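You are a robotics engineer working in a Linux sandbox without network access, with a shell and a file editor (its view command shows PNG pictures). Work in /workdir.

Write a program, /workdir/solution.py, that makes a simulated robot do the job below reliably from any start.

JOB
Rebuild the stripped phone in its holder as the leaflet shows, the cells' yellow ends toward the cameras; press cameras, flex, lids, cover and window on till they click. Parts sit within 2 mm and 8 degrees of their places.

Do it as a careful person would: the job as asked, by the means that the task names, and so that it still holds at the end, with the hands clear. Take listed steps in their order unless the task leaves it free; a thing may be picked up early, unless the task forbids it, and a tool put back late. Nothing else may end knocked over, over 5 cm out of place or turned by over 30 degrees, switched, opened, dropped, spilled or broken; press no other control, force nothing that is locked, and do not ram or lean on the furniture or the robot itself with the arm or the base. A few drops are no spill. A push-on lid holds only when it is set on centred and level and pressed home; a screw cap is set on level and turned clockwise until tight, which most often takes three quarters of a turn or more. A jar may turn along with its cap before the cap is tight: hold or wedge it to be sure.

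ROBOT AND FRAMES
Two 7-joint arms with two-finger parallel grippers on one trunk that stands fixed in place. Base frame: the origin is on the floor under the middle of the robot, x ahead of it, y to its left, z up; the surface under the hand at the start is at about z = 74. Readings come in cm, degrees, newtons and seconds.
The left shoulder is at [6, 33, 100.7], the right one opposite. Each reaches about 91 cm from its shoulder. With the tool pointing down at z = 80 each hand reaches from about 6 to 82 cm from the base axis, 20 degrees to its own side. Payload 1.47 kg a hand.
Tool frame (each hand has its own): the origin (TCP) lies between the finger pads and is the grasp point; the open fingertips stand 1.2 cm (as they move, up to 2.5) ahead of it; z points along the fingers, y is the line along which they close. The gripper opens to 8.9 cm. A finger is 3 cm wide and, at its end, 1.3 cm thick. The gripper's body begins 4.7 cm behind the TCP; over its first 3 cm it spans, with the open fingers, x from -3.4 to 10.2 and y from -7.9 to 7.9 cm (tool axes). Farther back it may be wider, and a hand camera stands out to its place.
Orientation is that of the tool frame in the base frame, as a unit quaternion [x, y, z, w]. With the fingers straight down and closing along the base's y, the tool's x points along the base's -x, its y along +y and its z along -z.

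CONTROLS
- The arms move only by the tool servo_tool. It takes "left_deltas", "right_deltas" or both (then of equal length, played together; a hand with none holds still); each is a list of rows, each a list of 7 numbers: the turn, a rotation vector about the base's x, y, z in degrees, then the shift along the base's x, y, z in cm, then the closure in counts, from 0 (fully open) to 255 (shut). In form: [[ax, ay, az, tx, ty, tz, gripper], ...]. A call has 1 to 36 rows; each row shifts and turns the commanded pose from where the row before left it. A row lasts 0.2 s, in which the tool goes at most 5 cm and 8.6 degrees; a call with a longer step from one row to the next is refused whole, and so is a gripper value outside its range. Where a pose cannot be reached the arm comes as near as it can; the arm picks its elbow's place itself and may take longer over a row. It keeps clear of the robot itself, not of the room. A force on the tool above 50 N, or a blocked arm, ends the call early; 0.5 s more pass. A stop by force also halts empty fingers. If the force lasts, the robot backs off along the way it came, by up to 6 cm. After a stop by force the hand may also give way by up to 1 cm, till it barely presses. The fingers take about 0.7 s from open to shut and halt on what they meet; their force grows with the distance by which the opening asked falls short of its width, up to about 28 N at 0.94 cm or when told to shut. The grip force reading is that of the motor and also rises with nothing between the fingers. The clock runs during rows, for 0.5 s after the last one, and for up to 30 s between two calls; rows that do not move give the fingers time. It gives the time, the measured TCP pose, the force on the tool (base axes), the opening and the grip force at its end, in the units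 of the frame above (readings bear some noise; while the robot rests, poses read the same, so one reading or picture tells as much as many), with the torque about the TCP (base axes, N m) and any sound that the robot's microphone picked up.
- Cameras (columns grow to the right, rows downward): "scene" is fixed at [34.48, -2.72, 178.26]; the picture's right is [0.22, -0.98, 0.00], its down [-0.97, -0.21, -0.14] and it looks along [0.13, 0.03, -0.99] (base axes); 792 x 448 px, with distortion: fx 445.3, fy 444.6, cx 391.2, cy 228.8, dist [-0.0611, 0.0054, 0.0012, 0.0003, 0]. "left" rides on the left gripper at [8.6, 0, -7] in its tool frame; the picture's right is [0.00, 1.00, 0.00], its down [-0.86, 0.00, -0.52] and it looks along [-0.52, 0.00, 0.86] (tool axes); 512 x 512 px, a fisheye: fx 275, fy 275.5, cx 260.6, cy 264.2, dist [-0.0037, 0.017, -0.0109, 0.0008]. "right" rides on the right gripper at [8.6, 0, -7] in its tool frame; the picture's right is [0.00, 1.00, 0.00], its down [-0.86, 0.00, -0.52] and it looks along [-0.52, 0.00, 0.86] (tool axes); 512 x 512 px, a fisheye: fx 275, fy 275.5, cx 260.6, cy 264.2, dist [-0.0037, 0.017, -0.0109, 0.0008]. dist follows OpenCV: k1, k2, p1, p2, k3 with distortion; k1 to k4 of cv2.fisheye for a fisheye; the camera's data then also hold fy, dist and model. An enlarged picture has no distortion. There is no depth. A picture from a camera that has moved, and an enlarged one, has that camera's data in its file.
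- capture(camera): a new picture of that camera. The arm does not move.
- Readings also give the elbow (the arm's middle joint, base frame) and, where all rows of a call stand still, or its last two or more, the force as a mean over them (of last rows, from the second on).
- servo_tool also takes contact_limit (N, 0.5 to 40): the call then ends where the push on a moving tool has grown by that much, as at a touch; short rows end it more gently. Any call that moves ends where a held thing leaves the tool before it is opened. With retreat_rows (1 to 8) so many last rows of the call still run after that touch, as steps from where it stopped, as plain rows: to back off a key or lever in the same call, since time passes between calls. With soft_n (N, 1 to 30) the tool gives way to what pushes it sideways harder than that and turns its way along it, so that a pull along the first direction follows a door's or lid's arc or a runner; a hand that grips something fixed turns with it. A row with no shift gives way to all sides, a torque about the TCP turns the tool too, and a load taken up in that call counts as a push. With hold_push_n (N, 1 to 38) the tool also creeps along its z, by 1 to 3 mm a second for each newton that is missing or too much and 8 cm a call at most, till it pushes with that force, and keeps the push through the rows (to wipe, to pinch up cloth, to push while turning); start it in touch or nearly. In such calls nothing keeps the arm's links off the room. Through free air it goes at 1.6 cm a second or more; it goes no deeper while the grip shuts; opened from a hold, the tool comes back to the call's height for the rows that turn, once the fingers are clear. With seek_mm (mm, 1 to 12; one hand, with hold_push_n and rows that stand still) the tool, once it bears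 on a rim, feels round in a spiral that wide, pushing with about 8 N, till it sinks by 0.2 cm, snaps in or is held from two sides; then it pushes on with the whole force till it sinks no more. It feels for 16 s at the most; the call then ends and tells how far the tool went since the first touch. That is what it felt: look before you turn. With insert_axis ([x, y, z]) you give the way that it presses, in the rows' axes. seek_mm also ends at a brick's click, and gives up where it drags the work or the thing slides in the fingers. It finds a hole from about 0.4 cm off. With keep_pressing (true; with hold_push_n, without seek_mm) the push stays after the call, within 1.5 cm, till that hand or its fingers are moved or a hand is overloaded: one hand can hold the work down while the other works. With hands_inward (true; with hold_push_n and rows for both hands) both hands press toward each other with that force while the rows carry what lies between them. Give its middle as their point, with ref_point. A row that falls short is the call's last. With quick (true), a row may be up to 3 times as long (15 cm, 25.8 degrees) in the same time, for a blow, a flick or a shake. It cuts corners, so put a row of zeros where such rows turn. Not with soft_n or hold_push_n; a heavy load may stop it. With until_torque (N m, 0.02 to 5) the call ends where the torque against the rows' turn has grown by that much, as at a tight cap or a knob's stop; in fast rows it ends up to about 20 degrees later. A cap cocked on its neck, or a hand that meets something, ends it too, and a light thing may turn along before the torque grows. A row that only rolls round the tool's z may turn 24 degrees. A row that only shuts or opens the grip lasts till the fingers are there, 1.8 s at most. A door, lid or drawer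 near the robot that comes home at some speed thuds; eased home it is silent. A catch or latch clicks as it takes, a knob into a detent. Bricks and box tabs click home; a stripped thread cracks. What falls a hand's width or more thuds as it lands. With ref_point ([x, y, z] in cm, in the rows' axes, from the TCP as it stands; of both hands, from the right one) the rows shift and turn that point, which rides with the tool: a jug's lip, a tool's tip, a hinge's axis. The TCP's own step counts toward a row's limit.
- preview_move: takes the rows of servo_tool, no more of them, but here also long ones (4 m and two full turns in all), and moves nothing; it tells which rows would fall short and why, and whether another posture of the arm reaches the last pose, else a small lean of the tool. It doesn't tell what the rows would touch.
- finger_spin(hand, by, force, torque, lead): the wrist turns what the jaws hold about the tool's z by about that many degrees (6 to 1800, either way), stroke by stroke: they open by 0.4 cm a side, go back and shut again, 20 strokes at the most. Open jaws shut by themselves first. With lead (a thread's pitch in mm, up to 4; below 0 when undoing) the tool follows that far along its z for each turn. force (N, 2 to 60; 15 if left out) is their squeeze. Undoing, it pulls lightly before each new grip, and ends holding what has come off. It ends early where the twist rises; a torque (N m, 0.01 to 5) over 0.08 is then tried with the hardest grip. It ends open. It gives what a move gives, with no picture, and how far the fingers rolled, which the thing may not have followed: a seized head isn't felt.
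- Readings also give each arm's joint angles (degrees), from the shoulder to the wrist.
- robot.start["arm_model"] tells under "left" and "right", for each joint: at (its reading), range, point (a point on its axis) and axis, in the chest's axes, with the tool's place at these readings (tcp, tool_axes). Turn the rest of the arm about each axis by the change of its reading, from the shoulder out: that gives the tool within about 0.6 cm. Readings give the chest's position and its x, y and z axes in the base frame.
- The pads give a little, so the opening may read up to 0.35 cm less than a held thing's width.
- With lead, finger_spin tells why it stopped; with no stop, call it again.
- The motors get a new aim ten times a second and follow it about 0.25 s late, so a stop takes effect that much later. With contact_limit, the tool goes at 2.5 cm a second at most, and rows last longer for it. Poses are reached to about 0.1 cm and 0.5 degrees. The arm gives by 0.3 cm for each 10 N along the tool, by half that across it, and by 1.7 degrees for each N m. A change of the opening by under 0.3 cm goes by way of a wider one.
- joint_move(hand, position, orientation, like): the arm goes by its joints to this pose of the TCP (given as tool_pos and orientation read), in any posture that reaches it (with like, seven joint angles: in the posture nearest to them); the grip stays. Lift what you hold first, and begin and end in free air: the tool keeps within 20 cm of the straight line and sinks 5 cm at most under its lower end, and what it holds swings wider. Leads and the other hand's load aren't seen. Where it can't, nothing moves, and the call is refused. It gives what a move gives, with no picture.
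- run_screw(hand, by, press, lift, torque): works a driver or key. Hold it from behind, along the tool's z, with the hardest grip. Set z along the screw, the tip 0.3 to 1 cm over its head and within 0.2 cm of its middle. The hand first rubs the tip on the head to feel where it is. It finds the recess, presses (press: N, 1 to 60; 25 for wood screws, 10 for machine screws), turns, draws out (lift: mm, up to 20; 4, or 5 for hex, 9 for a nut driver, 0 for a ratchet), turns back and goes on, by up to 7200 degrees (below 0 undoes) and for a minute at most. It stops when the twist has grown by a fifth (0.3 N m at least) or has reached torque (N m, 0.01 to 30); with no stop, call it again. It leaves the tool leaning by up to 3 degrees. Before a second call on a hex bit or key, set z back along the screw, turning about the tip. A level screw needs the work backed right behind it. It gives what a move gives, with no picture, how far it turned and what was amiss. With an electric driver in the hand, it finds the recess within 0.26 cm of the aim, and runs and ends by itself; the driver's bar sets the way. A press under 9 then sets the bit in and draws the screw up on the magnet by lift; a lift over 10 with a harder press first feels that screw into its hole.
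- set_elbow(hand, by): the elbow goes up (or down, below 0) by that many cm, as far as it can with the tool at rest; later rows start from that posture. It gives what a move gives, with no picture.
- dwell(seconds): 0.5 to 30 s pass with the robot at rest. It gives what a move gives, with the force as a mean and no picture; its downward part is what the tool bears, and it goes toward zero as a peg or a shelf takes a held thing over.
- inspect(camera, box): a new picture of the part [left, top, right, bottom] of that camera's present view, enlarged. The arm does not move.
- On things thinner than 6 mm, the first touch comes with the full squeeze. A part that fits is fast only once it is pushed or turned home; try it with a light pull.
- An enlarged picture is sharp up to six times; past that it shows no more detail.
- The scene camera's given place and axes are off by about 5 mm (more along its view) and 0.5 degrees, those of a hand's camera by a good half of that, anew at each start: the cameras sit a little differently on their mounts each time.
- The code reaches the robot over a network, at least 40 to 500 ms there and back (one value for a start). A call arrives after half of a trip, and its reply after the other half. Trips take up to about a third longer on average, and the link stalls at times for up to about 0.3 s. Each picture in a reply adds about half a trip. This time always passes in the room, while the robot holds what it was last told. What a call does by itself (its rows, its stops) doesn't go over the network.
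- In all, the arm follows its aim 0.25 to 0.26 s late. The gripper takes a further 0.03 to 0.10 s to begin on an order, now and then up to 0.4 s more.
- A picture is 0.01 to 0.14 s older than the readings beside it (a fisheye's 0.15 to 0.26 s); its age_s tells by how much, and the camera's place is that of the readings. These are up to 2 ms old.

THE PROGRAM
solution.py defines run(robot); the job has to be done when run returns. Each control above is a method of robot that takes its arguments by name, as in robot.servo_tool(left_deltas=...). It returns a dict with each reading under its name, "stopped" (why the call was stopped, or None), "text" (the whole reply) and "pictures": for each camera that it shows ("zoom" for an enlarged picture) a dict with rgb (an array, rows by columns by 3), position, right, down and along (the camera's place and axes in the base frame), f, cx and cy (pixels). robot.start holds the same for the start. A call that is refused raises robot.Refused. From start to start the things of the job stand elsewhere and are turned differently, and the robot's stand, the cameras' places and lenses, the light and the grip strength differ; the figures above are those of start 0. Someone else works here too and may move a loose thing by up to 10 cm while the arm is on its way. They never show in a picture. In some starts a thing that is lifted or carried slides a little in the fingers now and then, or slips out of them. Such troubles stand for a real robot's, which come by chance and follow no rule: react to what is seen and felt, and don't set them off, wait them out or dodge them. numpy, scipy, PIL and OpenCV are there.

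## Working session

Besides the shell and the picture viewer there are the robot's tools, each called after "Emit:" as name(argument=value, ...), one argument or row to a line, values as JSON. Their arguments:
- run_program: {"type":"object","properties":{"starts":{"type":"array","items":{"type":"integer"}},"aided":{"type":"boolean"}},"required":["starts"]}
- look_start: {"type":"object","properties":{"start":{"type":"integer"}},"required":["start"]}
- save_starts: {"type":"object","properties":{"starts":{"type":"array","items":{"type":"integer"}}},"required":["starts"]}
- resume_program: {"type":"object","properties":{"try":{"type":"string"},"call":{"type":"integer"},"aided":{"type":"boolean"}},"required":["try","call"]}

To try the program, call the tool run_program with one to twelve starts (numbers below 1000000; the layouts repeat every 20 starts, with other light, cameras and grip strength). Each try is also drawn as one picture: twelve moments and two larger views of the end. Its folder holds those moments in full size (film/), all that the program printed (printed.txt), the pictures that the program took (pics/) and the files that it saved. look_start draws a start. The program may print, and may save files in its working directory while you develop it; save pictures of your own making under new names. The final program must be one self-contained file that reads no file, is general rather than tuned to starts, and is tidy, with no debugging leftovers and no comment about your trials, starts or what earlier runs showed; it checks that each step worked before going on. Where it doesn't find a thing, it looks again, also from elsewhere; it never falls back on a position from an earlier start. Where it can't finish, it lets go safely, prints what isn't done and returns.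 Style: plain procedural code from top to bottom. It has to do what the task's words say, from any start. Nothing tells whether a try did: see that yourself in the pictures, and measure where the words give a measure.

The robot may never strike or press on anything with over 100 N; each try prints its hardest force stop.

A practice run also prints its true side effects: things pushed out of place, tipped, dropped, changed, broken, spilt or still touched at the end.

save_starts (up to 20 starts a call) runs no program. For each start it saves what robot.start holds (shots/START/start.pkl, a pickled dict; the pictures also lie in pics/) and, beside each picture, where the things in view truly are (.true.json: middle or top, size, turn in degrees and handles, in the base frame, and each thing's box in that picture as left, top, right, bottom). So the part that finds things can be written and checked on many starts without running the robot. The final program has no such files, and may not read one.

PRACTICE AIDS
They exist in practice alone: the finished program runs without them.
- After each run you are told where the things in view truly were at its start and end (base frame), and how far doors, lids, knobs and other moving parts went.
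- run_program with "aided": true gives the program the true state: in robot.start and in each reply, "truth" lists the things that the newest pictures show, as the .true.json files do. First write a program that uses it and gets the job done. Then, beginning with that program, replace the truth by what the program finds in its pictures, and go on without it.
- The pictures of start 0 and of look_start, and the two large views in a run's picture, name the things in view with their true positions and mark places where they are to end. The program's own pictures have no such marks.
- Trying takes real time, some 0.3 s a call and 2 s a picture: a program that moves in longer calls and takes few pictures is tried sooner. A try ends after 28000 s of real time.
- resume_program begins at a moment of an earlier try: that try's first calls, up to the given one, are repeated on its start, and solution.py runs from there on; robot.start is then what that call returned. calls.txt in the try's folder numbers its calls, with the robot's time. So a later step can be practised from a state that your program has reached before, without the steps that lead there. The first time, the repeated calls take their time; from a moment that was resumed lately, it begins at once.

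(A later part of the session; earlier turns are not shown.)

```bash
cd /workdir && cat src/g_look.py
```

```text
# ---------------------------------------------------------------------------------------------
# Looking about
# ---------------------------------------------------------------------------------------------
# The job is a dict: robot, hands, the busy hand, the holder's pose, the seats that are filled, the
# parts that were lost, the grips that failed, and the loose things seen so far, each a dict of
# name, pose and score.

OVERVIEW_BOX, FINGERS_BOX = (130, 40, 390, 300), (112, 140, 412, 440)
SURVEY_RADIUS = 11.5
RASTER = np.moveaxis(np.mgrid[-8.2:8.2:0.05, -5.3:5.3:0.05, 0.4:0.5][..., 0], 0, -1)


def finger_edges():
    """The outline of the open fingers as the hand's camera sees it, in the hand's frame."""
    lines = [((1.4, 4.417, 1.9), (1.4, 4.417, -0.8), (1, -1, 0), 14), ((1, 4.445, -1.058), (-1, 4.445, -1.058), (0, -1, -1), 12),
             ((-1.5, 4.85, -1.036), (-1.5, 5.15, -1.036), (-1, 0, -1), 6), ((-1.5, 5.2, 0.2), (-1.5, 5.2, -0.9), (-1, 1, 0), 10)]
    rows = []
    for side in (1, -1):
        for *vectors, count in lines:
            start, end, out = np.array(vectors, float) * (1, side, 1)
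            rows += [[point, unit(end - start), unit(out), unit(CAMERA[:3, 3]), NONE, unit(np.ones(3))]
                     for point in np.linspace(start, end, count)]
    return np.array(rows)


def table_level(job):
    return job["holder"][2, 3] - FLOOR_HEIGHT


def seat_pose(job, seat):
    return job["holder"] @ pose_at(SEATS[seat][1])


def part_of(thing):
    return PART_OF.get(thing["name"], thing["name"])


def middle_of(thing):
    return apply(thing["pose"], UP * MODELS[thing["name"]]["height"] / 2)


def phone_solids(job, grow=0.0):
    return [solid for seat in job["filled"] for solid in solids_of(SHAPES[SEATS[seat][0]], seat_pose(job, seat), grow)]


def balance(hand, views):
    """Set the camera's gain so that the table, which fills most of the views, has its usual colour."""
    gain = (TABLE_COLOUR / np.median([np.median(view["rgb"][::4, ::4], (0, 1)) for view in views], 0)).astype(np.float32)
    hand["gain"] = hand["gain"] * gain
    for view in views:
        view["rgb"] *= gain


def holder_in(view, z, low, high):
    """The holder's pose in the view and the share of its edges that show there."""
    model = MODELS["holder"]
    rough = [match for plan in busy_plans(view, z, low, high) for match in rough_poses(plan, "holder", count=2)]
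    fits = [fit([view], model["edges"], model["blocks"], pose @ pose_at(NONE, yaw), (1, 1, 1, 0.5, 0.5, 10), (0.5, 0.3, 0.2, 0.1))
            for _, pose in sorted(rough, key=lambda match: -match[0])[:3] for yaw in (0, 180)]
    return max(fits, key=lambda found: found[1], default=(None, 0.0))


def find_holder(job, hand):
    """Look down from high up, from one place after another, till the holder shows."""
    for x, y in ((44, 7), (56, 7), (44, 22), (56, 20), (44, -8)):
        swing(job, hand, pose_at((x, y * hand["side"], 104), 180))
        job["busy"] = hand
        view = picture_of(job, hand, OVERVIEW_BOX)
        balance(hand, [view])
        pose, share = holder_in(view, 74 + FLOOR_HEIGHT, np.array([15, -50]), np.array([85, 50]))
        if share > 0.7:
            return pose_at(pose[:3, 3], yaw_of(pose))
    raise RuntimeError("the holder was not found")


def calibrate(job, hand):
    """Measure how the camera sits on the hand: its tilt from the level phone, its place from the
    fingers. Gives the holder's pose as this hand sees it."""
    model, fingers = MODELS["holder"], finger_edges()
    walls = np.concatenate([FLOOR_EDGES, *WALLS.values()])
    mounts, seen = [], []
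    for yaw in (45, 135, -135, -45, 90, 180, 0, -90):
        pose = pose_at(job["holder"][:3, 3] + UP * 7.4, hand["side"] * yaw) @ pose_at((5, 0, 0))
        if len(mounts) == 2 or not within_reach(job, hand, pose) or travel(job, hand, pose):
            continue
        move(job, hand, width=OPENING)
        view = picture_of(job, hand, OVERVIEW_BOX)
        holder, _ = holder_in(view, job["holder"][2, 3], job["holder"][:2, 3] - 12, job["holder"][:2, 3] + 12)
        if holder is None:
            continue
        holder, share = fit([view], walls, model["blocks"], holder, (1, 1, 1, 1, 1, 3), (0.08, 0.05, 0.04, 0.03))
        level = turn(np.degrees(np.cross(holder[:3, 2], UP)))
        camera = inverse(view["hand"]) @ pose_at(view["pose"][:3, 3], axes=level @ view["pose"][:3, :3])
        own = dict(picture_of(job, hand, FINGERS_BOX), pose=camera, fingers=[])
        off, fingers_share = fit([own], fingers, [], np.eye(4), (0.5, 0.5, 0.5, 0.08, 0.08, 0.4), (1.0, 0.6, 0.3, 0.15, 0.08, 0.04, 0.03))
        if min(share, fingers_share) > 0.7:
            mounts.append(inverse(off) @ camera)
            seen.append((view["hand"], inverse(view["pose"]) @ holder))
    if not mounts:
        raise RuntimeError(f"the {hand['name']} camera could not be calibrated")
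    hand["mount"] = mean_pose(mounts)
    return [pose @ hand["mount"] @ holder for pose, holder in seen]


def mean_pose(poses):
    axes = Rotation.from_matrix([pose[:3, :3] for pose in poses]).mean().as_matrix()
    return pose_at(np.mean([pose[:3, 3] for pose in poses], 0), axes=axes)


def overhead(job, point, hands):
    """One of the hands, its pose and the point on the table, as a list, for a view down on that
    point: from straight above, or else from as far out as the leaflet and the arm allow."""
    middle, point = job["holder"][:3, 3], np.r_[point[:2], table_level(job)]
    for back in (0, 6, 12, 18):
        eye = np.array([point[0] - back, point[1], middle[2] + 17.4])
        poses = [pose_at(eye, yaw) @ pose_at((8.6, 0, 0)) for yaw in ((90, 270) if back else (0, 90, 180, 270))]
        poses.sort(key=lambda pose: np.linalg.norm(pose[:2, 3] - middle[:2] + (3, 0)))
        choices = [(hand, pose, point) for hand in hands for pose in poses if within_reach(job, hand, pose)]
        if choices and eye[0] < middle[0] + 19:
            return choices[:1]
    return []


def nearer_first(job, point):
    return sorted(job["hands"], key=lambda hand: -hand["side"] * point[1])


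def grid_views(job, xs=(16, 2, -12)):
    """A hand, its pose and a point for each view of a grid that covers the table round the holder."""
    places = [(x, y, 0) for row, y in enumerate((-34, -18, -2, 14, 28)) for x in xs[::1 - 2 * (row % 2)]]
    return [choice for point in job["holder"][:3, 3] + places for choice in overhead(job, point, nearer_first(job, point))]


def wanted(job):
    """The names of the parts that are not in the phone yet, as often as they occur."""
    return [name for seat, (name, _) in SEATS.items() if seat not in job["filled"]]


def missing(job):
    return job["lost"] & {*wanted(job)}


def plausible(job, view, thing):
    """Whether a sighting may be of a part, and not of the table's front edge, the other kit on the
    left or a drawing on the leaflet. Toward those it has to be the surer, and have table round it."""
    middle, radius = middle_of(thing), MODELS[thing["name"]]["radius"]
    x, y, _ = middle - job["holder"][:3, 3]
    if x < 19 and y < 35:
        return x > -18.7
    ring = middle + (radius + 0.8) * turn(np.arange(0, 360, 15)[:, None] * UP)[:, 0]
    colours = colour_index(sample(view["rgb"], project(view, ring)[0][None]))
    least = 0.3 if x < 25.5 and y < 37 else 0.5
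    if thing["name"] != part_of(thing) and (x > 25.5 or y > 35):
        return False
    return thing["score"] > least and LIKENESS[list(COLOURS).index("table"), colours].mean() > 90


def ways_of(job, part):
    """The shapes in which to look for a part: once it is lost, it may lie on any face."""
    return [part, *FALLEN[part]] if part in job["lost"] else [part]


def sightings(view, plans, name, level, tilts, doubt):
    """The few things in the plans that look most like the shape with its foot at about the level."""
    model = MODELS[name]
    rough = [match for plan in plans for match in rough_poses(plan, name, tilts, count=3 if len(plans) == 1 else 2)]
    for merit, pose in sorted(rough, key=lambda match: -match[0])[:3]:
        sight = view["pose"][:3, 3] - pose[:3, 3]
        pose = shifted(pose, sight * (level - pose[2, 3]) / sight[2])
        pose, share = track([view], name, pose, doubt, FINE[:3] * max(1, model["size"] / 2.5))
        yield dict(name=name, pose=pose, score=share * np.sqrt(merit * colour_match(view, model, pose)))


def things_on_table(job, view):
    """Whatever looks like one of the wanted parts on the table, in a view from overhead. Any
    patch of about its size may be a lost part."""
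    middle, table = job["holder"][:3, 3], table_level(job)
    plans = list(busy_plans(view, table + 0.5, middle[:2] - (22, 46), middle[:2] + (38, 42)))
    names = {name for part in (*wanted(job), "rest") for name in ways_of(job, part)}
    things = [thing for name in names for thing in sightings(view, plans, name, table, (0,), (1, 1, 0.3, 2, 2, 20))]
    things += [dict(name=part, pose=on_table(job, pose_at(plan["middle"])), score=0.4) for part in missing(job) for plan in plans
               if 0 < max(plan["seen"].shape) * plan["pitch"] - 1.4 * MODELS[part]["radius"] < MODELS[part]["radius"] + 3
               and plan["middle"][0] < middle[0] + 20 and -38 < plan["middle"][1] - middle[1] < 34]
    return [thing for thing in things if plausible(job, view, thing)]


def things_on_phone(job, view):
    """Whatever looks like a lost part on the phone or its holder, in a view from overhead."""
    level = job["holder"][:3, 3] + UP * 0.2
    if not in_picture(view, project(view, level)[0], -100):
        return []
    plans = [plan_round(view, level + UP * 0.6, np.array([10.0, 7.0]))]
    return [thing for part in missing(job) for name in ways_of(job, part)
            for thing in sightings(view, plans, name, level[2], (0, 18), (1, 1, 0.7, 8, 8, 20))]


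def is_fitted(job, thing):
    """Whether the sighting is of a part that already sits in the phone."""
    return any(SEATS[seat][0] == part_of(thing) and np.linalg.norm((seat_pose(job, seat) - thing["pose"])[:2, 3]) < 1.2
               and abs(wrap(yaw_of(thing["pose"]) - yaw_of(job["holder"]), 180)) < 10 for seat in job["filled"])


def on_holder(job, thing):
    x, y, _ = np.abs(apply(inverse(job["holder"]), middle_of(thing)))
    return (x < 8.2 and y < 3.8) or (x < 0.8 and y < 7.2) or thing["pose"][2, 3] > table_level(job) + 1.5


def discount(job, thing):
    """By how much to doubt a sighting where the holder, or for a lost part another thing, is."""
    if part_of(thing) not in job["lost"]:
        return 0.5 if on_holder(job, thing) else 1.0
    known = [other for other in believed(job) if other["score"] > 0.45 and part_of(other) not in missing(job)]
    return 0.35 if on_holder(job, thing) or any(covers(other, middle_of(thing), 0.3) for other in known) else 1.0


def remember(job, views):
    """Add what the views show to what is known, best first, each thing once."""
    things = [thing for view in views for thing in things_on_table(job, view) + things_on_phone(job, view)]
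    things = [dict(thing, score=thing["score"] * discount(job, thing)) for thing in things if not is_fitted(job, thing)]
    things, job["loose"] = job["loose"] + [thing for thing in things if thing["score"] > 0.15], []
    for thing in sorted(things, key=lambda thing: -thing["score"]):
        if not any(part_of(other) == part_of(thing) and covers(other, middle_of(thing), 0.3) for other in job["loose"]):
            job["loose"].append(thing)


def covers(thing, point, margin=0.0):
    """Whether the thing lies over or under the point."""
    flat = pose_at(middle_of(thing), yaw_of(thing["pose"]))
    return depth_in(SHAPES[thing["name"]][0], apply(inverse(flat), point)) > -margin


def believed(job):
    """The sightings that best account for the parts: no more of a kind than there are, and none
    that is only a poorer reading of another."""
    left, chosen = wanted(job) + ["rest"], []
    for second_round in (False, True):
        for thing in job["loose"]:
            shared = any(covers(other, middle_of(thing)) for other in chosen)
            if part_of(thing) in left and not any(other is thing for other in chosen) and (second_round or not shared):
                left.remove(part_of(thing))
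                chosen.append(thing)
    return chosen


def others(job, thing):
    return [other for other in job["loose"] if other is not thing]


def forget(job, thing):
    job["loose"] = others(job, thing)


def survey(job):
    """Look over the whole table, first with the busy hand and then with the other."""
    for hand in sorted(job["hands"], key=lambda hand: hand is not job["busy"]):
        own = [(pose, point) for chosen, pose, point in grid_views(job) if chosen is hand][::hand["side"]]
        views = [look_at(job, hand, point, SURVEY_RADIUS) for pose, point in own if not travel(job, hand, pose)]
        if views:
            balance(hand, views)
        remember(job, views)


def glance(job, hand, pose, point):
    if not travel(job, hand, pose):
        remember(job, [look_at(job, hand, point, SURVEY_RADIUS)])


def look_for(job, part, point):
    """Look down on the place where the part was lost or left to fall."""
    job["lost"].add(part)
    job["missed"] = point
    for choice in overhead(job, point, nearer_first(job, point)):
        glance(job, *choice)


def holder_view(job, hand, pose):
    """A view of the holder from the pose overhead, with its colours at the points of the raster."""
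    travel(job, hand, pose)
    view = look_at(job, hand, job["holder"][:3, 3], SURVEY_RADIUS)
    colours = sample(view["rgb"], project(view, apply(job["holder"], RASTER))[0])
    return dict(view, raster=cv2.GaussianBlur(colours, (0, 0), 1.2))


def note_holder(job):
    """Keep a picture of the holder as it is now, to tell later what has fallen on it."""
    hands = sorted(job["hands"], key=lambda hand: hand is not job["busy"])
    hand, pose, _ = overhead(job, job["holder"][:3, 3], hands)[0]
    job["noted"] = hand, pose, holder_view(job, hand, pose)["raster"]


def changed_patches(before, now):
    """Where two pictures of the holder differ by more than a shift and their brightness: patches,
    each as its points in the phone's frame, the largest first."""
    now, points, near = now[8:-8, 8:-8], RASTER[8:-8, 8:-8], np.ones((3, 3), np.uint8)
    column, row = cv2.minMaxLoc(cv2.matchTemplate(before, now, cv2.TM_CCOEFF_NORMED))[3]
    before = before[row:row + now.shape[0], column:column + now.shape[1]]
    now = now * np.median(before / (now + 1), (0, 1))
    change = np.maximum(now - cv2.dilate(before, near), cv2.erode(before, near) - now).max(2)
    changed = ndimage.binary_opening(change > 30, near)
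    labels, count = ndimage.label(ndimage.binary_dilation(changed, iterations=12))
    patches = [points[changed & (labels == index + 1)] for index in range(count)]
    return sorted((patch for patch in patches if len(patch) > 60), key=len, reverse=True)


def track(views, name, pose, doubt, reaches=FINE):
    """Fit a part's edges from a near guess."""
    return fit(views, MODELS[name]["edges"], SHAPES[name], pose, doubt, reaches)


def recognise(job, views, name, pose, doubt, reaches):
    """Fit a shape from a near guess. Its score asks for its edges and its colours, and that it is
    not sunk in the table or the phone."""
    model = MODELS[name]
    pose, _ = track(views, name, pose, doubt, reaches)
    pose, share = fit_among(views, model["edges"], SHAPES[name], pose, doubt, (), grid((-0.15, 0, 0.15), (-0.15, 0, 0.15)))
    colours = min(1.0, 2.5 * np.mean([colour_match(view, model, pose) for view in views]))
    points = apply(pose, model["spots"][model["spots"][:, 2] > model["height"] - 0.01]) - UP * 0.08
    sunk = hidden(points, points + UP, solids_of(SHAPES["holder"] + FIXTURES, job["holder"]) + phone_solids(job)).mean()
    possible = pose[2, 3] > table_level(job) - 0.45 and tilt_of(pose) < (42 if PART_OF[name] in job["lost"] else 60)
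    return pose, share * colours * (1 - sunk) * possible


def lying_flat(job, view, name, middle):
    """The best fit of the shape as lying flat on the table near the point."""
    model = MODELS[name]
    plan = plan_round(view, np.r_[middle[:2], table_level(job) + model["height"]], model["radius"] + 1.5)
    fits = [recognise(job, [view], name, pose, (1, 1, 0.12, 0.4, 0.4, 20), FINE[:3] * max(1, model["size"] / 2.5))
            for _, pose in rough_poses(plan, name, count=2)]
    return max(fits, key=lambda found: found[1], default=(pose_at(middle), 0.0))


def explained(patch, name, pose):
    """The share of a changed patch that the shape covers at the pose; all of it if there is none."""
    return 1.0 if patch is None else covers(dict(name=name, pose=pose), patch, 0.6).mean()


def lying_anyhow(job, views, name, middle, guess, patch):
    """The best fit of the shape at any height and tilt, from views of different sides."""
    model = MODELS[name]
    reaches, doubt = FINE[:3] * max(1, model["size"] / 2.5), (1, 1, 1, 15, 15, 20)
    tilts = (0, 18, 35, 50) if model["radius"] < 2.5 else (0, 12, 24, 36) if PART_OF[name] in job["lost"] else (0, 12)
    fits = [recognise(job, views, name, guess, doubt, (0.3, *reaches))]
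    for view in views:
        rough = rough_poses(plan_round(view, middle + UP * 0.4, model["radius"] + 1.5), name, tilts, count=6)
        for _, pose in sorted(rough, key=lambda match: -match[0] * explained(patch, name, match[1]))[:2]:
            pose, _ = track([view], name, pose, doubt, reaches)
            sight = unit(view["pose"][:3, 3] - pose[:3, 3])
            starts = [shifted(pose, sight * along) for along in np.arange(-2.1, 2.2, 0.3)]
            pose = max(starts, key=lambda start: track(views, name, start, np.full(6, 0.01), (0.15,))[1])
            fits.append(recognise(job, views, name, pose, doubt, (0.25, *reaches)))
    fits = [(pose, score * min(1.0, 1.4 * explained(patch, name, pose))) for pose, score in fits]
    return max(fits, key=lambda found: found[1])


def evidence(views, name, pose, score):
    """By how many edges and colours a fit is borne out more than not: a marked face beats a plain one."""
    model = MODELS[name]
    edges = sum(len(visible_edges(view, model["edges"], pose, SHAPES[name], ())) for view in views)
    return (score - 0.5) * edges * np.sqrt(len({*model["colours"]}))


def highest_corner(name, pose):
    """How high the highest corner of a shape's foot is."""
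    return pose[2, 3] + np.abs(pose[2, :2]) @ SHAPES[name][0][2:4] / 2


def is_flat(job, pose):
    return abs(pose[2, 3] - table_level(job)) < 0.25 and tilt_of(pose) < 2.5


def on_table(job, pose):
    return pose_at(np.r_[pose[:2, 3], table_level(job)], yaw_of(pose))


def viewpoints(job, hand, point):
    """Poses at the travel height from which the hand's camera sees the point past open fingers."""
    level = np.r_[point[:2], travel_height(job)]
    poses = [pose_at(level, yaw_of(hand["aim"]) + yaw) @ pose_at((ahead, 0, 0))
             for ahead in (0, 8, -5) for yaw in (0, 90, -90, 45, -45, 135, -135, 180)]
    farthest = max(point[0], job["holder"][0, 3] + 19) + 0.5
    return [pose for pose in poses if pose[0, 3] < farthest and within_reach(job, hand, pose)]


def second_view(job, hand, first, point, radius):
    """A view of the point from another side than the first, as a list; empty if there is none."""
    for pose in viewpoints(job, hand, point):
        if np.linalg.norm(apply(pose, CAMERA[:3, 3]) - first["pose"][:3, 3]) > 7 and not travel(job, hand, pose):
            return [look_at(job, hand, point, radius)]
    return []


def is_another(job, views, name, pose, score):
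    """Whether the fit takes up the room of a fitted part, or of a loose one that the views bear out better."""
    thing = dict(name=name, pose=pose)
    rivals = [other for other in believed(job) if part_of(other) not in (PART_OF[name], "rest")
              and top_under(middle_of(thing)[None], solids_of(SHAPES[other["name"]], other["pose"]), 0.0) > pose[2, 3] + 0.2]
    return is_fitted(job, thing) or any(
        recognise(job, views, other["name"], other["pose"], (1, 1, 0.3, 3, 3, 20), (0.3, *FINE[:3]))[1] > score for other in rivals)


def measure(job, hand, thing):
    """Measure the thing from where the hand is, and from a second side unless it plainly lies
    flat on the table. Gives whether it is there; if not, it is forgotten."""
    if hand["asked"] < OPENING:
        move(job, hand, width=OPENING)
    part, middle, patch = part_of(thing), middle_of(thing), thing.pop("patch", None)
    radius = 1.15 * MODELS[part]["radius"] + 1.5
    views = [look_at(job, hand, middle, radius)]
    fits = {name: lying_flat(job, views[0], name, middle) for name in ways_of(job, part)}
    if len(fits) > 1 or fits[part][1] < 0.78 or not is_flat(job, fits[part][0]) or crowded(job, thing):
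        views += second_view(job, hand, views[0], middle, radius) + thing.pop("views", [])
        fits = {name: lying_anyhow(job, views, name, middle, guess, patch) for name, (guess, _) in fits.items()}
    names = [name for name, (pose, score) in fits.items()
             if score > (0.45 if name == part else 0.65) and not is_another(job, views, name, pose, score)]
    if not names:
        forget(job, thing)
        return False
    name = max(names, key=lambda name: evidence(views, name, *fits[name]))
    pose, score = fits[name]
    thing.update(name=name, pose=pose, score=1 + score)
    thing["flat"] = is_flat(job, pose) or (highest_corner(name, pose) < table_level(job) + 0.45 and not crowded(job, thing))
    if thing["flat"]:
        thing["pose"] = on_table(job, pose)
    remember(job, [])
    return True


def footprint(thing, margin):
    """Points round the thing's outline as seen from above, at a margin from it."""
    _, _, length, width, radius = SHAPES[thing["name"]][0][:5]
    points = [point for point, _ in outline(length + 2 * margin, width + 2 * margin, radius + margin, 0.3)]
    return apply(pose_at(middle_of(thing), yaw_of(thing["pose"])), points)


def obstacles(job, but=None):
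    solids = solids_of(SHAPES["holder"] + FIXTURES, job["holder"]) + phone_solids(job)
    for thing in believed(job):
        if thing is not but:
            solids += solids_of(SHAPES[thing["name"]], thing["pose"], 0.05)
    return solids


def crowded(job, thing):
    """Whether the thing is so near another that one may lie on the other."""
    points = np.r_[footprint(thing, 0.3), [middle_of(thing)]]
    return top_under(points, obstacles(job, thing), 0.0) > 0


def sight_phone(job, view, solids):
    """The phone's pose in a close view, from its holder, its empty pockets and its parts."""
    edges = [HOLDER_EDGES] + [walls for seat, walls in WALLS.items() if seat not in job["filled"]]
    for seat in job["filled"]:
        placed = moved_edges(MODELS[SEATS[seat][0]]["edges"], pose_at(SEATS[seat][1]))
        edges.append(placed[placed[:, 0, 2] > 0.4])
    edges, solids = np.concatenate(edges), phone_solids(job, -0.02) + solids
    doubt, fits = (0.1, 0.1, 0.07, 0.08, 0.08, 0.08), []
    for far in (0.13, 0.28):
        shifts = grid((-far, 0, far), (-far, 0, far)) @ view["pose"][:3, :3].T
        fits.append(fit_among([view], edges, SHAPES["holder"], job["holder"], doubt, solids, shifts))
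        if fits[-1][1] > 0.65:
            break
    return max(fits, key=lambda found: found[1])
```

```bash
cd /workdir && cat src/h_handle.py
```

```text
# ---------------------------------------------------------------------------------------------
# Gripping
# ---------------------------------------------------------------------------------------------

SLACK = 0.5             # by which the fingers are wider than a part as they come down over it
SQUEEZE = 0.45          # by which they are asked to be narrower, for about 11 N
LEAST_DEPTH = 0.33      # the pads begin 0.2 above the fingertips


def grips_on(job, name, pose, solids, slack, glancing=False):
    """The ways to take a part at the pose by its highest block: over the fingers' whole width, or
    glancing, with only their edges. Each has a point between the fingertips, level with the middle
    of the block's top, the room for the fingers below that point, and the depth that they need."""
    blocks = sorted((block for block in SHAPES[name] if block[6] > block[5]), key=lambda block: block[6])
    x, y, length, width, _, _, top, _ = blocks[-1]
    solids = solids + solids_of(blocks[:-1], pose)
    grips = []
    for yaw in range(0, 360, 15 if period_of(name) == 1 else 90):
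        span, across = (length, width) if yaw % 180 == 0 else (width, length)
        if across > 6:
            continue
        axes = pose[:3, :3] @ turn(UP * yaw)
        slant = np.arcsin(abs(axes[2, 1]))
        centred = pose_at(apply(pose, (x, y, top)), np.degrees(np.arctan2(-axes[0, 1], axes[1, 1])))
        half = span / 2 * np.hypot(*axes[:2, 0])
        spare = (FINGER_WIDTH / 2 + half - 0.6) if glancing else min(abs(FINGER_WIDTH - span) / 2 + 0.2, 1.0)
        outer = np.linspace(across / 2 + 0.05, (across + slack) / 2 + FINGER_THICKNESS, 7)
        prints = grid(np.linspace(-0.5, 0.5, 17) * (FINGER_WIDTH + 0.25), np.r_[outer, -outer])
        for offset in np.linspace(-1, 1, 17 if glancing else 9) * (1.0 if period_of(name) == 1 else spare):
            point = centred @ pose_at((offset, 0, 0))
            room = point[2, 3] - top_under(apply(point, prints), solids, table_level(job))
            ends = np.clip((offset - FINGER_WIDTH / 2, offset + FINGER_WIDTH / 2), -half, half) + (0.4, -0.4)
            need = LEAST_DEPTH + across / 2 * np.sin(slant) - max(ends * axes[2, 0])
            grips.append(dict(yaw=yaw, offset=offset, point=point, width=across, half=half, room=room, need=need, slant=slant, lean=0))
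    return grips


def leaned(grip, lean):
    return dict(grip, point=leaning(grip["point"], lean), lean=lean)


def hand_at(grip, depth):
    """The hand's pose when its tips reach the depth below the grip's point."""
    corner = np.sin(np.radians(abs(grip["lean"]))) * FINGER_WIDTH / 2
    return shifted(grip["point"] @ pose_at(UP * tip_drop(grip["width"])), UP * (corner - depth))


def above(job, pose):
    return at_height(pose, travel_height(job))


def strain(job, hand, pose):
    """A small cost for a stretched arm, a wrung wrist and a change of hands, and a larger one for
    the left arm near the right and for a grip like one that has failed; infinite if the hand
    cannot come down on the pose."""
    if not (within_reach(job, hand, pose) and within_reach(job, hand, above(job, pose))):
        return np.inf
    out = np.linalg.norm(pose[:2, 3] - SHOULDER[:2] * (1, hand["side"]))
    roll = posture(hand, pose)[6]
    alike = [np.linalg.norm((pose - old)[:3, 3]) for old in job["failed"] if abs(wrap(yaw_of(pose) - yaw_of(old), 180)) < 20]
    again = sum(0.4 / (1 + distance) for distance in alike if distance < 3)
    across = max(-18 - pose[1, 3], 0) * (hand["side"] > 0)
    return 0.004 * max(out - 55, 0) + 0.0003 * abs(roll) + 0.03 * (hand is not job["busy"]) + 0.1 * across + again


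def cheapest(plans):
    return min((plan for plan in plans if plan["cost"] < np.inf), key=lambda plan: plan["cost"], default=None)


def plan_fitting(job, thing, seat):
    """The best hand and grip for taking a part that lies flat straight to its seat, or None."""
    name, solids = thing["name"], obstacles(job, thing)
    takes = [grip for grip in grips_on(job, name, thing["pose"], solids, SLACK) if grip["room"] > LEAST_DEPTH]
    puts = grips_on(job, name, seat_pose(job, seat), solids, 0.3)
    plans = []
    for hand in job["hands"]:
        own = [[(grip, strain(job, hand, hand_at(grip, 0.4))) for grip in grips] for grips in (takes, puts)]
        for take, take_cost in own[0]:
            for put, put_cost in own[1]:
                if abs(take["offset"] - put["offset"]) < 1e-6 and (take["yaw"] - put["yaw"]) % period_of(name) == 0:
                    depth = min(take["room"], float(np.clip(put["room"] - 0.05, 0.45, 0.6)))
                    gap = max(depth - put["room"], 0)
                    camera = np.linalg.norm(apply(put["point"], CAMERA[:3, 3])[:2] - job["holder"][:2, 3])
                    cost = gap + max(0.4 - depth, 0) + 0.08 * abs(take["offset"]) + 0.004 * camera + take_cost + put_cost
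                    plans.append(dict(cost=cost, hand=hand, take=take, put=put, depth=depth, gap=gap))
    return cheapest(plans)


def plan_taking(job, thing):
    """The best hand and grip for only lifting the part, or None. To reach far the hand may lean;
    it then needs more depth where its low corner is beyond the part."""
    name, slack = thing["name"], SLACK + 0.3 * (not thing.get("flat", True))
    far = np.linalg.norm(np.abs(middle_of(thing)[:2]) - SHOULDER[:2]) > 70
    leans = [0, *(way * lean for lean in (4, 8, 12, 17, 22, 28)[:6 if far else 3] for way in (1, -1))]
    plans = []
    for straight in grips_on(job, name, thing["pose"], obstacles(job, thing), slack, glancing=True):
        for hand in job["hands"]:
            for lean in leans:
                grip, angle = leaned(straight, lean), np.radians(abs(lean))
                beyond = np.sign(lean) * grip["offset"] + FINGER_WIDTH / 2 * np.cos(angle) - grip["half"] + 0.4
                need = grip["need"] + max(beyond, 0) * np.tan(angle)
                depth = min(grip["room"], max(min(MODELS[name]["height"] + 0.05, 0.6), need + 0.25))
                lack, effort = max(need + 0.07 - depth, 0), strain(job, hand, hand_at(grip, depth))
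                if effort < np.inf:
                    cost = 3 * lack + grip["slant"] + 0.08 * abs(grip["offset"]) + 0.03 * abs(lean) + effort
                    plans.append(dict(cost=cost, hand=hand, take=grip, depth=max(depth, need), lack=lack))
                    break
    return cheapest(plans)


def holding(hand):
    return width_of(hand) > hand["asked"] + SQUEEZE / 3


def take(job, thing, plan):
    """Grip the thing as planned and lift it. Gives its pose in the hand's frame, or None."""
    hand, grip, name, depth = plan["hand"], plan["take"], thing["name"], plan["depth"]
    radius = MODELS[name]["radius"] + 0.9
    goal = hand_at(grip, depth)
    if (np.abs(above(job, goal) - hand["aim"]).max() > 0.3 or hand is not job["busy"]) and travel(job, hand, above(job, goal)):
        return None
    move(job, hand, above(job, goal), grip["width"] + SLACK + 0.3 * (not thing["flat"]), rest=0)
    move(job, hand, shifted(goal, UP * (depth + 0.5 + 2 * grip["slant"])), step=0.5, contact_limit=5)

    # Centre the fingers on the part as it lies now.
    view = look_at(job, hand, middle_of(thing), radius)
    doubt = (0.3, 0.3, 0.05, 0.2, 0.2, 3) if thing["flat"] else (0.3, 0.3, 0.1, 1, 1, 2)
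    pose, share = track([view], name, thing["pose"], doubt, (0.3, *FINE))
    if share < 0.45:
        return None
    miss = (pose @ inverse(thing["pose"]) @ goal - view["hand"])[:3, 3]
    twist = wrap(yaw_of(pose) - yaw_of(thing["pose"])) * (period_of(name) > 1)
    goal = pose_at(hand["aim"][:3, 3] + miss, axes=turn(UP * twist) @ hand["aim"][:3, :3])
    move(job, hand, at_height(goal, hand["aim"][2, 3]), rest=0)

    # Take the depth from a touch on what the part lies on, where the fingers have room for that.
    spare, push = grip["room"] - depth, {}
    if thing["flat"] and spare < 0.4:
        move(job, hand, shifted(goal, -UP * (spare + 0.3)), step=0.1, contact_limit=2)
        if spare > 0.12:
            move(job, hand, shifted(hand["aim"], UP * spare), rest=0)
        else:
            depth, push = grip["room"], dict(wait=4, hold_push_n=1.5, insert_axis=[0, 0, -1])
    else:
        move(job, hand, goal, step=0.1, contact_limit=2)
    blocked = hand["aim"][2, 3] > goal[2, 3] + depth + 0.2
    if not blocked:
        move(job, hand, width=grip["width"] * np.cos(grip["slant"]) - SQUEEZE, rest=3, **push)
    if blocked or not holding(hand) or width_of(hand) > grip["width"] + 0.25 + grip["slant"]:
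        job["failed"].append(goal)
        return None

    move(job, hand, shifted(hand["aim"], UP * 1.2), step=0.4)
    held = inverse(hand_at(grip, depth - 0.02)) @ thing["pose"]
    if thing["flat"]:
        view = look_at(job, hand, apply(hand["aim"] @ held, UP * 0.3), radius)
        pose, share = track([view], name, view["hand"] @ held, (0.2, 0.2, 0.04, 1, 1, 1.5), (0.25, *FINE))
        held = inverse(view["hand"]) @ pose if share > 0.45 else None
    return held if holding(hand) else None


def let_go(job, hand):
    """Open the fingers a little and lift them clear."""
    move(job, hand, width=max(width_of(hand) + 0.4, hand["asked"]), rest=2)
    move(job, hand, shifted(hand["aim"], UP * 1.0), step=0.5, rest=0)
    rise(job, hand)


def free_places(job, hand, thing, held, suits):
    """Poses of the hand that would lay the held thing on bare table that suits it, away from where
    it lay: the roomiest and nearest first."""
    solids, middle = obstacles(job, thing) + solids_of(SHAPES[thing["name"]], thing["pose"]), job["holder"][:3, 3]
    _, _, length, width = SHAPES[thing["name"]][0][:4]
    spots = at_height(job["holder"], table_level(job) - held[2, 3])[:3, 3] + grid(range(-13, 12, 2), range(-30, 27, 2))
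    beyond = np.maximum(np.linalg.norm(spots[:, :2] - SHOULDER[:2] * (1, -1), axis=1) - 62, 0)
    spots = spots[np.argsort(np.linalg.norm(spots - hand["aim"][:3, 3], axis=1) + 10 * beyond)]
    yaws = sorted(range(0, 360, 20), key=lambda yaw: abs(wrap(yaw - yaw_of(hand["aim"]))))
    for margin in (3.0, 1.8, 0.8):
        area = grid(*(np.arange(-side / 2 - margin, side / 2 + margin + 0.2, 0.4) for side in (length, width)))
        for spot in spots:
            if top_under(spot + grid((-0.7, 0, 0.7), (-0.7, 0, 0.7)) * margin, solids, 0.0):
                continue
            for pose in (pose_at(spot, yaw) for yaw in yaws):
                lying = on_table(job, pose @ held)
                points = apply(lying, area)
                if points[:, 0].min() > middle[0] - 19 and not top_under(points, solids, 0.0) and strain(job, hand, pose) < 0.15 and suits(lying):
                    yield pose


def lower(job, hand, z):
    """Bring the hand down till what it holds touches, at about the height z."""
    move(job, hand, at_height(hand["aim"], z + 2.0), step=1.0, rest=0, contact_limit=4)
    move(job, hand, at_height(hand["aim"], z - 1.0), step=0.15, contact_limit=2)


def lay_down(job, hand, thing, held, suits=lambda pose: True):
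    """Lay the held thing on a free place, and look for it if it is lost on the way."""
    pose = next(free_places(job, hand, thing, held, suits), at_height(hand["aim"], table_level(job) - held[2, 3]))
    forget(job, thing)
    travel(job, hand, above(job, pose))
    if holding(hand):
        lower(job, hand, pose[2, 3])
    kept, lying = holding(hand), on_table(job, hand["aim"] @ held)
    let_go(job, hand)
    if kept:
        job["loose"].insert(0, dict(name=thing["name"], pose=lying, score=0.95))
    else:
        look_for(job, part_of(thing), lying[:3, 3])


def clear_sightings(job, thing):
    """Forget a part that has been taken up, and the poorer readings of it."""
    job["loose"] = [other for other in job["loose"] if other is not thing and (other["score"] > 0.5 or not covers(thing, middle_of(other), 0.5))]


def top_of(name, pose, along=0.0):
    """A level pose on the top of the part, at a share of its length from the middle."""
    x, y, length, _, _, _, top, _ = max(SHAPES[name], key=lambda block: block[6])
    return upright(pose @ pose_at((x + along * length, y, top)))


def bring_tips(job, choices):
    """Bring a hand's shut fingertips over the best of the choices, each a cost and a pose for
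    the tips. Gives the hand and its pose there, as a list; empty if no hand gets there."""
    poses = [(cost, shifted(tips, UP * tip_drop(0))) for cost, tips in choices]
    plan = cheapest(dict(cost=cost + strain(job, hand, pose), hand=hand, pose=pose) for cost, pose in poses for hand in job["hands"])
    if plan is None or travel(job, plan["hand"], above(job, plan["pose"])):
        return []
    move(job, plan["hand"], width=0, rest=0)
    return [(plan["hand"], plan["pose"])]


def press(job, spot, solids, force, drag=NONE):
    """Press on the spot with shut fingertips, so that they miss the solids as far as may be. With a
    drag, slide what is there that far."""
    prints, choices = grid(np.linspace(-1.65, 1.65, 12), np.linspace(-1.35, 1.35, 10)), []
    for yaw in (0, 90, 180, 270):
        for offset in grid((0, -0.5, 0.5, -1, 1, -1.5, 1.5), (0, -0.6, 0.6, -1.2, 1.2)):
            tips = spot @ pose_at(NONE, yaw) @ pose_at(offset)
            room = tips[2, 3] - top_under(apply(tips, prints), solids, 0.0)
            choices.append((max(0.15 - room, 0) * 4 + 0.05 * np.linalg.norm(offset) + 0.5 * (np.abs(offset).max() > 1.1), tips))
    for hand, pose in bring_tips(job, choices):
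        move(job, hand, shifted(pose, UP * 1.2), step=0.5, rest=0, contact_limit=force)
        move(job, hand, shifted(pose, -UP * (0.5 + force / 30)), step=0.1, contact_limit=force)
        if drag.any():
            move(job, hand, shifted(hand["aim"], drag + 0.05 * unit(drag)), step=0.04, wait=3, rest=3, hold_push_n=force)
            move(job, hand, shifted(hand["aim"], UP * 0.5), step=0.05, rest=0)
        rise(job, hand)


def push(job, thing, solids, way):
    """Push the thing along the way with the side of the shut fingertips, held just above the solids."""
    behind = ((middle_of(thing) - footprint(thing, 0.0)) @ way).max() + 2.0
    start = pose_at(middle_of(thing) - way * behind, np.degrees(np.arctan2(way[1], way[0])))
    swept = apply(start, grid(np.arange(-1.7, 5.2, 0.3), np.linspace(-1.7, 1.7, 12)))
    start = at_height(start, top_under(swept, solids, table_level(job)) + 0.2)
    for hand, pose in bring_tips(job, [(0, start @ pose_at(NONE, yaw)) for yaw in (0, 90, 180, 270)]):
        move(job, hand, pose, step=0.3, contact_limit=3)
        move(job, hand, shifted(hand["aim"], 3.5 * way), step=0.2, contact_limit=8)
        move(job, hand, shifted(hand["aim"], -0.5 * way), rest=0)
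        rise(job, hand)


def slide_clear(job, thing):
    """Slide the thing away from what stands highest round it: under the fingertips, and where that
    has not moved it, before them."""
    solids, middle = obstacles(job, thing), middle_of(thing)
    ring = np.concatenate([footprint(thing, margin) for margin in (0.3, 1.0, 1.7)])
    heights = [top_under(point[None], solids, table_level(job)) - table_level(job) for point in ring]
    way = unit((heights @ unit(middle - ring) + (0.01, 0, 0)) * (1, 1, 0))
    if sum(np.linalg.norm(middle - old) < 0.8 for old in job["slid"]) % 2:
        push(job, thing, solids, way)
    else:
        press(job, top_of(thing["name"], thing["pose"]), solids, 3, 2.5 * way)
    job["slid"].append(middle)
    job["failed"] = [old for old in job["failed"] if not covers(thing, old[:3, 3], 1.5)]
    thing.update(pose=shifted(thing["pose"], 1.2 * way), score=0.49)
    thing.pop("flat")


def set_aside(job, thing, **options):
    """Take the thing from wherever it lies, and lay it flat where there is room round it. If the
    fingers have no room, or it has slipped them twice, only slide it clear."""
    plan = plan_taking(job, thing)
    if plan is None:
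        return
    failures = sum(covers(thing, old[:3, 3], 1.5) for old in job["failed"])
    if plan["lack"] > 0.2 or failures >= 2:
        return slide_clear(job, thing)
    held = take(job, thing, plan)
    if held is None:
        thing.pop("flat")
        let_go(job, plan["hand"])
    else:
        clear_sightings(job, thing)
        lay_down(job, plan["hand"], thing, held, **options)


# ---------------------------------------------------------------------------------------------
# Righting a part that has fallen over
# ---------------------------------------------------------------------------------------------
# The hand takes the part with a corner of its fingers while it leans far to one side, and sets it
# down leaning to the other. That rolls the part onto its next face.

FAR_LEAN, CAMERA_LEAN = 65, 39      # as far as the hand's body and its camera clear the table


@cache
def hull_of(width):
    """Points on those sides of the hand that come low when it leans."""
    def line(x, half, z):
        return grid((x,), np.linspace(-half, half, 2 + int(2.5 * half))) + UP * z

    fingers = [line(x, width / 2 + 2 + max(z, 0), z) for x in (-1.5, 1.5) for z in np.arange(-2, 4.7, 0.8)]
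    camera = [line(x, 2.5, 6) for x in np.arange(-10.2, -3, 0.8)]
    return np.concatenate([*fingers, *camera, line(-3.4, 7, 4.7), *(line(3.4 + z // 12, 7, z) for z in np.arange(4.7, 29, 1.5))])


def hand_clear(job, pose, width, solids):
    """Whether the leaning hand keeps off the robot, the leaflet, the wall and all on the table."""
    points = apply(pose, hull_of(width))
    x, y, _ = (points - job["holder"][:3, 3]).T
    inside = points[:, 0].min() > 20 and x.max() < 21 and y.min() > -40 and y[points[:, 2] < travel_height(job)].max() < 33
    return inside and not hidden(points - UP * 0.4, points + UP, solids).any()


def plan_rolling(job, name, pose, solids):
    """The best hand and grip for rolling a shape over where it lies at the pose, or None. Rolls
    toward the right come first, so that one carries on from the other."""
    top, plans = MODELS[name]["height"], []
    for yaw in range(0, 360, 180 if "on its" in name else 15 if period_of(name) == 1 else 90):
        length, width = SHAPES[name][0][2:4] if yaw % 180 == 0 else SHAPES[name][0][3:1:-1]
        slender = length > 6 * top or "board" in name
        inside = max(min(length - 0.15, 0.8 if period_of(name) == 1 else 0.5), length - 2.4)
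        offset = length / 2 - inside - FINGER_WIDTH / 2 * np.cos(np.radians(FAR_LEAN))
        grip = dict(yaw=yaw, offset=offset, point=pose @ pose_at(UP * top, yaw) @ pose_at((offset, 0, 0)), width=width, room=top, slant=0)
        back = min(np.degrees(np.arcsin((length - inside + 0.3) / FINGER_WIDTH)), CAMERA_LEAN if slender else 90 - FAR_LEAN)
        start, end = hand_at(leaned(grip, FAR_LEAN), top), hand_at(leaned(grip, -back), top)
        if width > 6 or not (hand_clear(job, start, width, solids) and hand_clear(job, end, width, solids)):
            continue
        for hand in job["hands"]:
            if hand["side"] * pose[1, 3] > -8 and within_reach(job, hand, start):
                cost = sum(strain(job, hand, stage) for stage in (start, upright(start), *stages(start, end)))
                cost += (yaw_of(start) < 0) - slender * length
                plans.append(dict(cost=cost, hand=hand, take=leaned(grip, FAR_LEAN), depth=top, end=end))
    return cheapest(plans)


def roll_over(job, thing):
    """Roll the thing onto its next face; where there is no room for that, move it to where there is."""
    name, solids = thing["name"], obstacles(job, thing)
    plan = plan_rolling(job, name, thing["pose"], [(pose, half + 0.2) for pose, half in solids]) if thing["flat"] else None
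    if plan is None:
        solids = [(pose, half + (1.2, 1.2, 0.2)) for pose, half in solids]
        return set_aside(job, thing, suits=lambda pose: plan_rolling(job, name, pose, solids))
    hand = plan["hand"]
    if take(job, thing, plan) is not None:
        move(job, hand, above(job, hand["aim"]), step=1.0, rest=0)
        if not lean_to(job, hand, above(job, plan["end"])):
            lower(job, hand, plan["end"][2, 3])
    let_go(job, hand)
    forget(job, thing)
    look_for(job, part_of(thing), middle_of(thing))
```

```bash
cd /workdir && cat src/i_place.py src/j_run.py
```

```text
# ---------------------------------------------------------------------------------------------
# Fitting a part
# ---------------------------------------------------------------------------------------------

def sight_held(job, hand, name, held):
    """From one view of both, the held part's pose in the phone's frame, how far it has slid in
    the fingers, and how well the view bears that out."""
    model = MODELS[name]
    view = look_at(job, hand, apply(hand["aim"] @ held, UP * 0.2), model["radius"] + 2.2)
    pose, score = track([view], name, view["hand"] @ held, (0.1, 0.1, 0.03, 1, 1, 1))
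    phone, share = sight_phone(job, view, solids_of(model["blocks"], pose, 0.06))
    return inverse(phone) @ pose, np.linalg.norm((pose - view["hand"] @ held)[:3, 3]), min(score, share)


def clearance(job, seat, plan):
    """How high over its seat the part can be moved about without touching anything."""
    thing = dict(name=SEATS[seat][0], pose=seat_pose(job, seat))
    points = np.r_[footprint(thing, 0.2), footprint(thing, 0.0) / 2 + middle_of(thing) / 2]
    return max(top_under(points, obstacles(job), 0.0) - thing["pose"][2, 3], plan["gap"]) + 0.22


def clicked(job, seat):
    return seat in CLICKING and job["clicks"] > 0


def line_up(job, hand, seat, target, held):
    """Bring the held part to a pose in the phone's frame. Gives whether it is still well held."""
    name = SEATS[seat][0]
    for attempt in range(8):
        if clicked(job, seat):
            break
        seen, slid, score = sight_held(job, hand, name, held)
        if slid > 0.15 or score < 0.4 or not holding(hand):
            return False
        miss = job["holder"][:3, :3] @ (target - seen)[:3, 3]
        twist = wrap(yaw_of(target) - yaw_of(seen)) * (period_of(name) > 1)
        worst = np.abs(miss[:2]).max() + np.radians(abs(twist)) * MODELS[name]["radius"] / 2
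        if worst < 0.045 + 0.008 * attempt and score > 0.6 - 0.05 * attempt:
            break
        lean = turn(np.r_[0.2 * np.cos(2.4 * attempt), 0.2 * np.sin(2.4 * attempt), 0])
        part = apply(hand["aim"] @ held, NONE)
        axes = lean @ turn(UP * (yaw_of(hand["aim"]) + twist))
        move(job, hand, pose_at(part + miss * (0.85, 0.85, 0.5) - axes @ held[:3, 3], axes=axes))
    return True


def put_in(job, seat, plan, held):
    """Carry the held part to its seat, line it up and set it down. Gives whether that was done."""
    hand, name = plan["hand"], SEATS[seat][0]
    yaw = plan["put"]["yaw"] + (yaw_of(held) if period_of(name) == 1 else -plan["take"]["yaw"])
    clear = clearance(job, seat, plan)
    target = pose_at(np.add(SEATS[seat][1], UP * clear), yaw)
    goal = job["holder"] @ target @ inverse(held)
    goal = pose_at(goal[:3, 3], yaw_of(goal))
    if travel(job, hand, above(job, goal)) or move(job, hand, goal, step=0.5, contact_limit=4)["stopped"] and not holding(hand):
        return False
    for attempt in range(4):
        if not line_up(job, hand, seat, target, held):
            return False
        start = hand["aim"]
        move(job, hand, shifted(start, -UP * (clear + 0.3)), step=0.08, contact_limit=3)
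        if clicked(job, seat):
            break
        seen, _, _ = sight_held(job, hand, name, held)
        sunk = seen[2, 3] - SEATS[seat][1][2] < 0.05
        if sunk or attempt == 3 or np.abs((seen - target)[:2, 3]).max() < 0.085 + 0.01 * attempt:
            break
        move(job, hand, shifted(start, job["holder"][:3, :3] @ (target - seen)[:3, 3] * (0.5, 0.5, 0)))
    let_go(job, hand)
    return True


def sight_seated(job, hand, seat):
    """The part's pose in the frame of its seat, from a slanting view and a steep one, and how
    well they bear that out."""
    name, place = SEATS[seat][0], seat_pose(job, seat)
    model, others = MODELS[name], phone_solids(job, -0.02)
    rise(job, hand, OPENING)
    views = [look_at(job, hand, place[:3, 3], model["radius"] + 2.2)]
    views += second_view(job, hand, views[0], place[:3, 3], model["radius"] + 2.2)
    for view in views:
        back = job["holder"] @ inverse(sight_phone(job, view, solids_of(model["blocks"], place, 0.25))[0])
        view["pose"] = back @ view["pose"]
    edges = model["edges"][model["edges"][:, 0, 2] > 0.3]
    shifts = [NONE, UP * 0.13, *(turn(UP * yaw) @ (far, 0, 0.15) for yaw in range(0, 360, 45) for far in (0.2, 0.45))]
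    pose, share = fit_among(views, edges, model["blocks"], place, (0.3, 0.3, 0.3, 6, 6, 4), others, shifts)
    return inverse(place) @ pose, share


def settle(job, seat):
    """Slide the part into its seat if it rides on a wall, and press it home where the job asks
    for that or it stands proud. Gives whether it sits; a part that clicks must have been heard to."""
    name, place, presses = SEATS[seat][0], seat_pose(job, seat), 0
    spots = (0, 0.4, -0.4) if MODELS[name]["radius"] > 3.5 else (0,)
    for _ in range(6):
        if not clicked(job, seat):
            off, share = sight_seated(job, job["busy"], seat)
            miss, twist = np.hypot(*off[:2, 3]), abs(wrap(yaw_of(off), period_of(name)))
            if share < 0.5 or miss > 0.8 or twist > 15:
                return False
            level = off[2, 3] < 0.085 and highest_corner(name, off) < 0.15 and tilt_of(off) < 6.5
            if seat not in CLICKING and miss < 0.12 and twist < 5 and level:
                return True
            if miss > 0.12:
                away = job["holder"][:3, :3] @ off[:3, 3] * (1, 1, 0)
                press(job, top_of(name, shifted(place, away)), phone_solids(job), 3, -away)
                continue
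        presses += 1
        for spot in spots:
            press(job, top_of(name, place, spot), phone_solids(job), min(12 * presses, 25))
        if clicked(job, seat):
            return True
    return False


# ---------------------------------------------------------------------------------------------
# The job
# ---------------------------------------------------------------------------------------------

def look_closely(job, thing, seat=None):
    """Measure the thing from over its likely grip, or else from near by. Gives whether it is there."""
    plan = (seat and thing["name"] in FALLEN and plan_fitting(job, thing, seat)) or plan_taking(job, thing)
    choices = [(hand, pose) for hand in job["hands"] for pose in viewpoints(job, hand, middle_of(thing))]
    if plan:
        choices.insert(0, (plan["hand"], above(job, hand_at(plan["take"], 0.4))))
    for hand, pose in choices:
        if not travel(job, hand, pose):
            return measure(job, hand, thing)
    forget(job, thing)
    return False


def merit_of(job, thing):
    """A sighting's score, halved where it may be only a poorer reading of another."""
    shared = any(other["score"] > thing["score"] and covers(other, middle_of(thing), 0.3) for other in believed(job))
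    return thing["score"] / (1 + shared)


def confirm(job, seat, least):
    """The best sighting of the seat's part that a close look bears out, or None."""
    while True:
        own = [thing for thing in job["loose"] if part_of(thing) == SEATS[seat][0]]
        thing = max(own, key=lambda thing: merit_of(job, thing), default=None)
        if thing is None or merit_of(job, thing) <= least:
            return None
        if look_closely(job, thing, seat):
            return thing
        if thing["score"] > 0.45:
            job["missed"] = middle_of(thing)


def stray(job, part):
    """The lost part, measured, if it lies where the holder has changed; else None."""
    job["loose"] = [thing for thing in job["loose"] if part_of(thing) != part or not thing.get("stray")]
    hand, pose, before = job["noted"]
    view = holder_view(job, hand, pose)
    for patch in changed_patches(before, view["raster"])[:2]:
        patch = apply(job["holder"], patch)
        middle, (length, width), yaw = cv2.minAreaRect(patch[:, :2].astype(np.float32))
        level = top_under(np.array([(*middle, 0)]), obstacles(job), table_level(job))
        thing = dict(name=part, pose=pose_at((*middle, level), yaw + 90 * (width > length)), score=1.0, stray=True, patch=patch, views=[view])
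        job["loose"].insert(0, thing)
        if look_closely(job, thing):
            return thing
    return None


def views_by_distance(job, point):
    """The views that cover all the table within reach, the nearest to the point first."""
    def distance(choice):
        return np.linalg.norm((choice[2] - point)[:2]) + 6 * (choice[0] is not job["busy"])

    return sorted(grid_views(job, (28, 16, 2, -12)), key=distance)


def spread_out(job):
    """Lay aside every part that leans or lies on something, the highest first, and look at what
    was under it."""
    for _ in range(12):
        for thing in believed(job):
            doubtful = thing["name"] == "cover" or thing["score"] < 0.5 or crowded(job, thing)
            if doubtful and thing["name"] != "rest" and "flat" not in thing:
                look_closely(job, thing)
        raised = [thing for thing in believed(job) if not thing.get("flat", True)]
        if not raised:
            return
        thing = max(raised, key=lambda thing: middle_of(thing)[2])
        place = middle_of(thing)
        for other in believed(job):
            if other is not thing and np.linalg.norm(middle_of(other) - place) < MODELS[thing["name"]]["radius"] + 4:
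                other.pop("flat", None)
        set_aside(job, thing)
        glance(job, *views_by_distance(job, place)[0])


def locate(job, seat):
    """Find the seat's part: where it was seen, else from one view after another, else under the cover."""
    thing = confirm(job, seat, 0.45)
    for choice in views_by_distance(job, job["missed"]):
        if thing is None:
            glance(job, *choice)
            thing = confirm(job, seat, 0.3)
    thing = thing or confirm(job, seat, 0.15)
    cover = None if thing or "cover" not in wanted(job) else confirm(job, "cover", 0.4)
    if cover:
        place = middle_of(cover)
        set_aside(job, cover)
        glance(job, *views_by_distance(job, place)[0])
        thing = confirm(job, seat, 0.15)
    return thing


def fetch_and_fit(job, thing, seat, plan):
    """Take the part to its seat as planned. Gives whether it sits."""
    hand = plan["hand"]
    held = take(job, thing, plan)
    if held is None:
        let_go(job, hand)
        return False
    clear_sightings(job, thing)
    job["clicks"] = 0
    placed = put_in(job, seat, plan, held)
    if placed and settle(job, seat):
        return True
    if holding(hand):
        lay_down(job, hand, thing, held)
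    else:
        look_for(job, thing["name"], (seat_pose(job, seat) if placed else hand["aim"])[:3, 3])
    return False


def at_seat(job, thing, seat):
    """Whether the thing has fallen nearly into its seat."""
    off = inverse(seat_pose(job, seat)) @ thing["pose"]
    return np.hypot(*off[:2, 3]) < 0.6 and abs(wrap(yaw_of(off), period_of(thing["name"]))) < 12 and tilt_of(off) < 15


def install(job, seat):
    """Find the seat's part, lay it right way up where there is room if need be, and fit it. What
    has fallen on the holder comes first. Gives whether the part sits."""
    part, job["clicks"] = SEATS[seat][0], 0
    note_holder(job)
    for _ in range(16):
        thing = (part in job["lost"] and stray(job, part)) or locate(job, seat)
        if thing is None and part in job["lost"]:
            break
        if thing is None:
            look_for(job, part, job["holder"][:3, 3])
        elif thing["name"] != part:
            roll_over(job, thing)
        elif at_seat(job, thing, seat) and settle(job, seat):
            forget(job, thing)
            return True
        elif not thing["flat"] or (plan := plan_fitting(job, thing, seat)) is None:
            set_aside(job, thing)
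        elif fetch_and_fit(job, thing, seat, plan):
            return True
    return False


def prepare(job):
    """Find the holder, measure both cameras on it, and look over the table."""
    right, left = job["hands"]
    park(job, left)
    job["holder"] = find_holder(job, right)
    seen = calibrate(job, right)
    park(job, right)
    find_holder(job, left)
    holder = mean_pose(seen + calibrate(job, left))
    job.update(holder=pose_at(holder[:3, 3], yaw_of(holder)), missed=holder[:3, 3])
    survey(job)


def withdraw(job):
    """Set down whatever the busy hand still holds, and take the hand away from the work."""
    hand = job["busy"]
    if hand is None or job["holder"] is None:
        return
    if holding(hand):
        move(job, hand, at_height(hand["aim"], table_level(job) + 1.5), step=0.3, contact_limit=3)
        let_go(job, hand)
    park(job, hand)


def run(robot):
    hands = [new_hand(robot.start, name) for name in ("right", "left")]
    job = dict(robot=robot, hands=hands, busy=None, holder=None, filled=[], loose=[], lost=set(), failed=[], slid=[], clicks=0)
    try:
        prepare(job)
        spread_out(job)
        for seat in SEATS:
            if not install(job, seat):
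                raise RuntimeError(f"the {seat} could not be fitted")
            job["filled"].append(seat)
    except (RuntimeError, robot.Refused) as trouble:
        print(f"Stopped: {trouble}. Not done:", ", ".join(seat for seat in SEATS if seat not in job["filled"]))
    withdraw(job)
```

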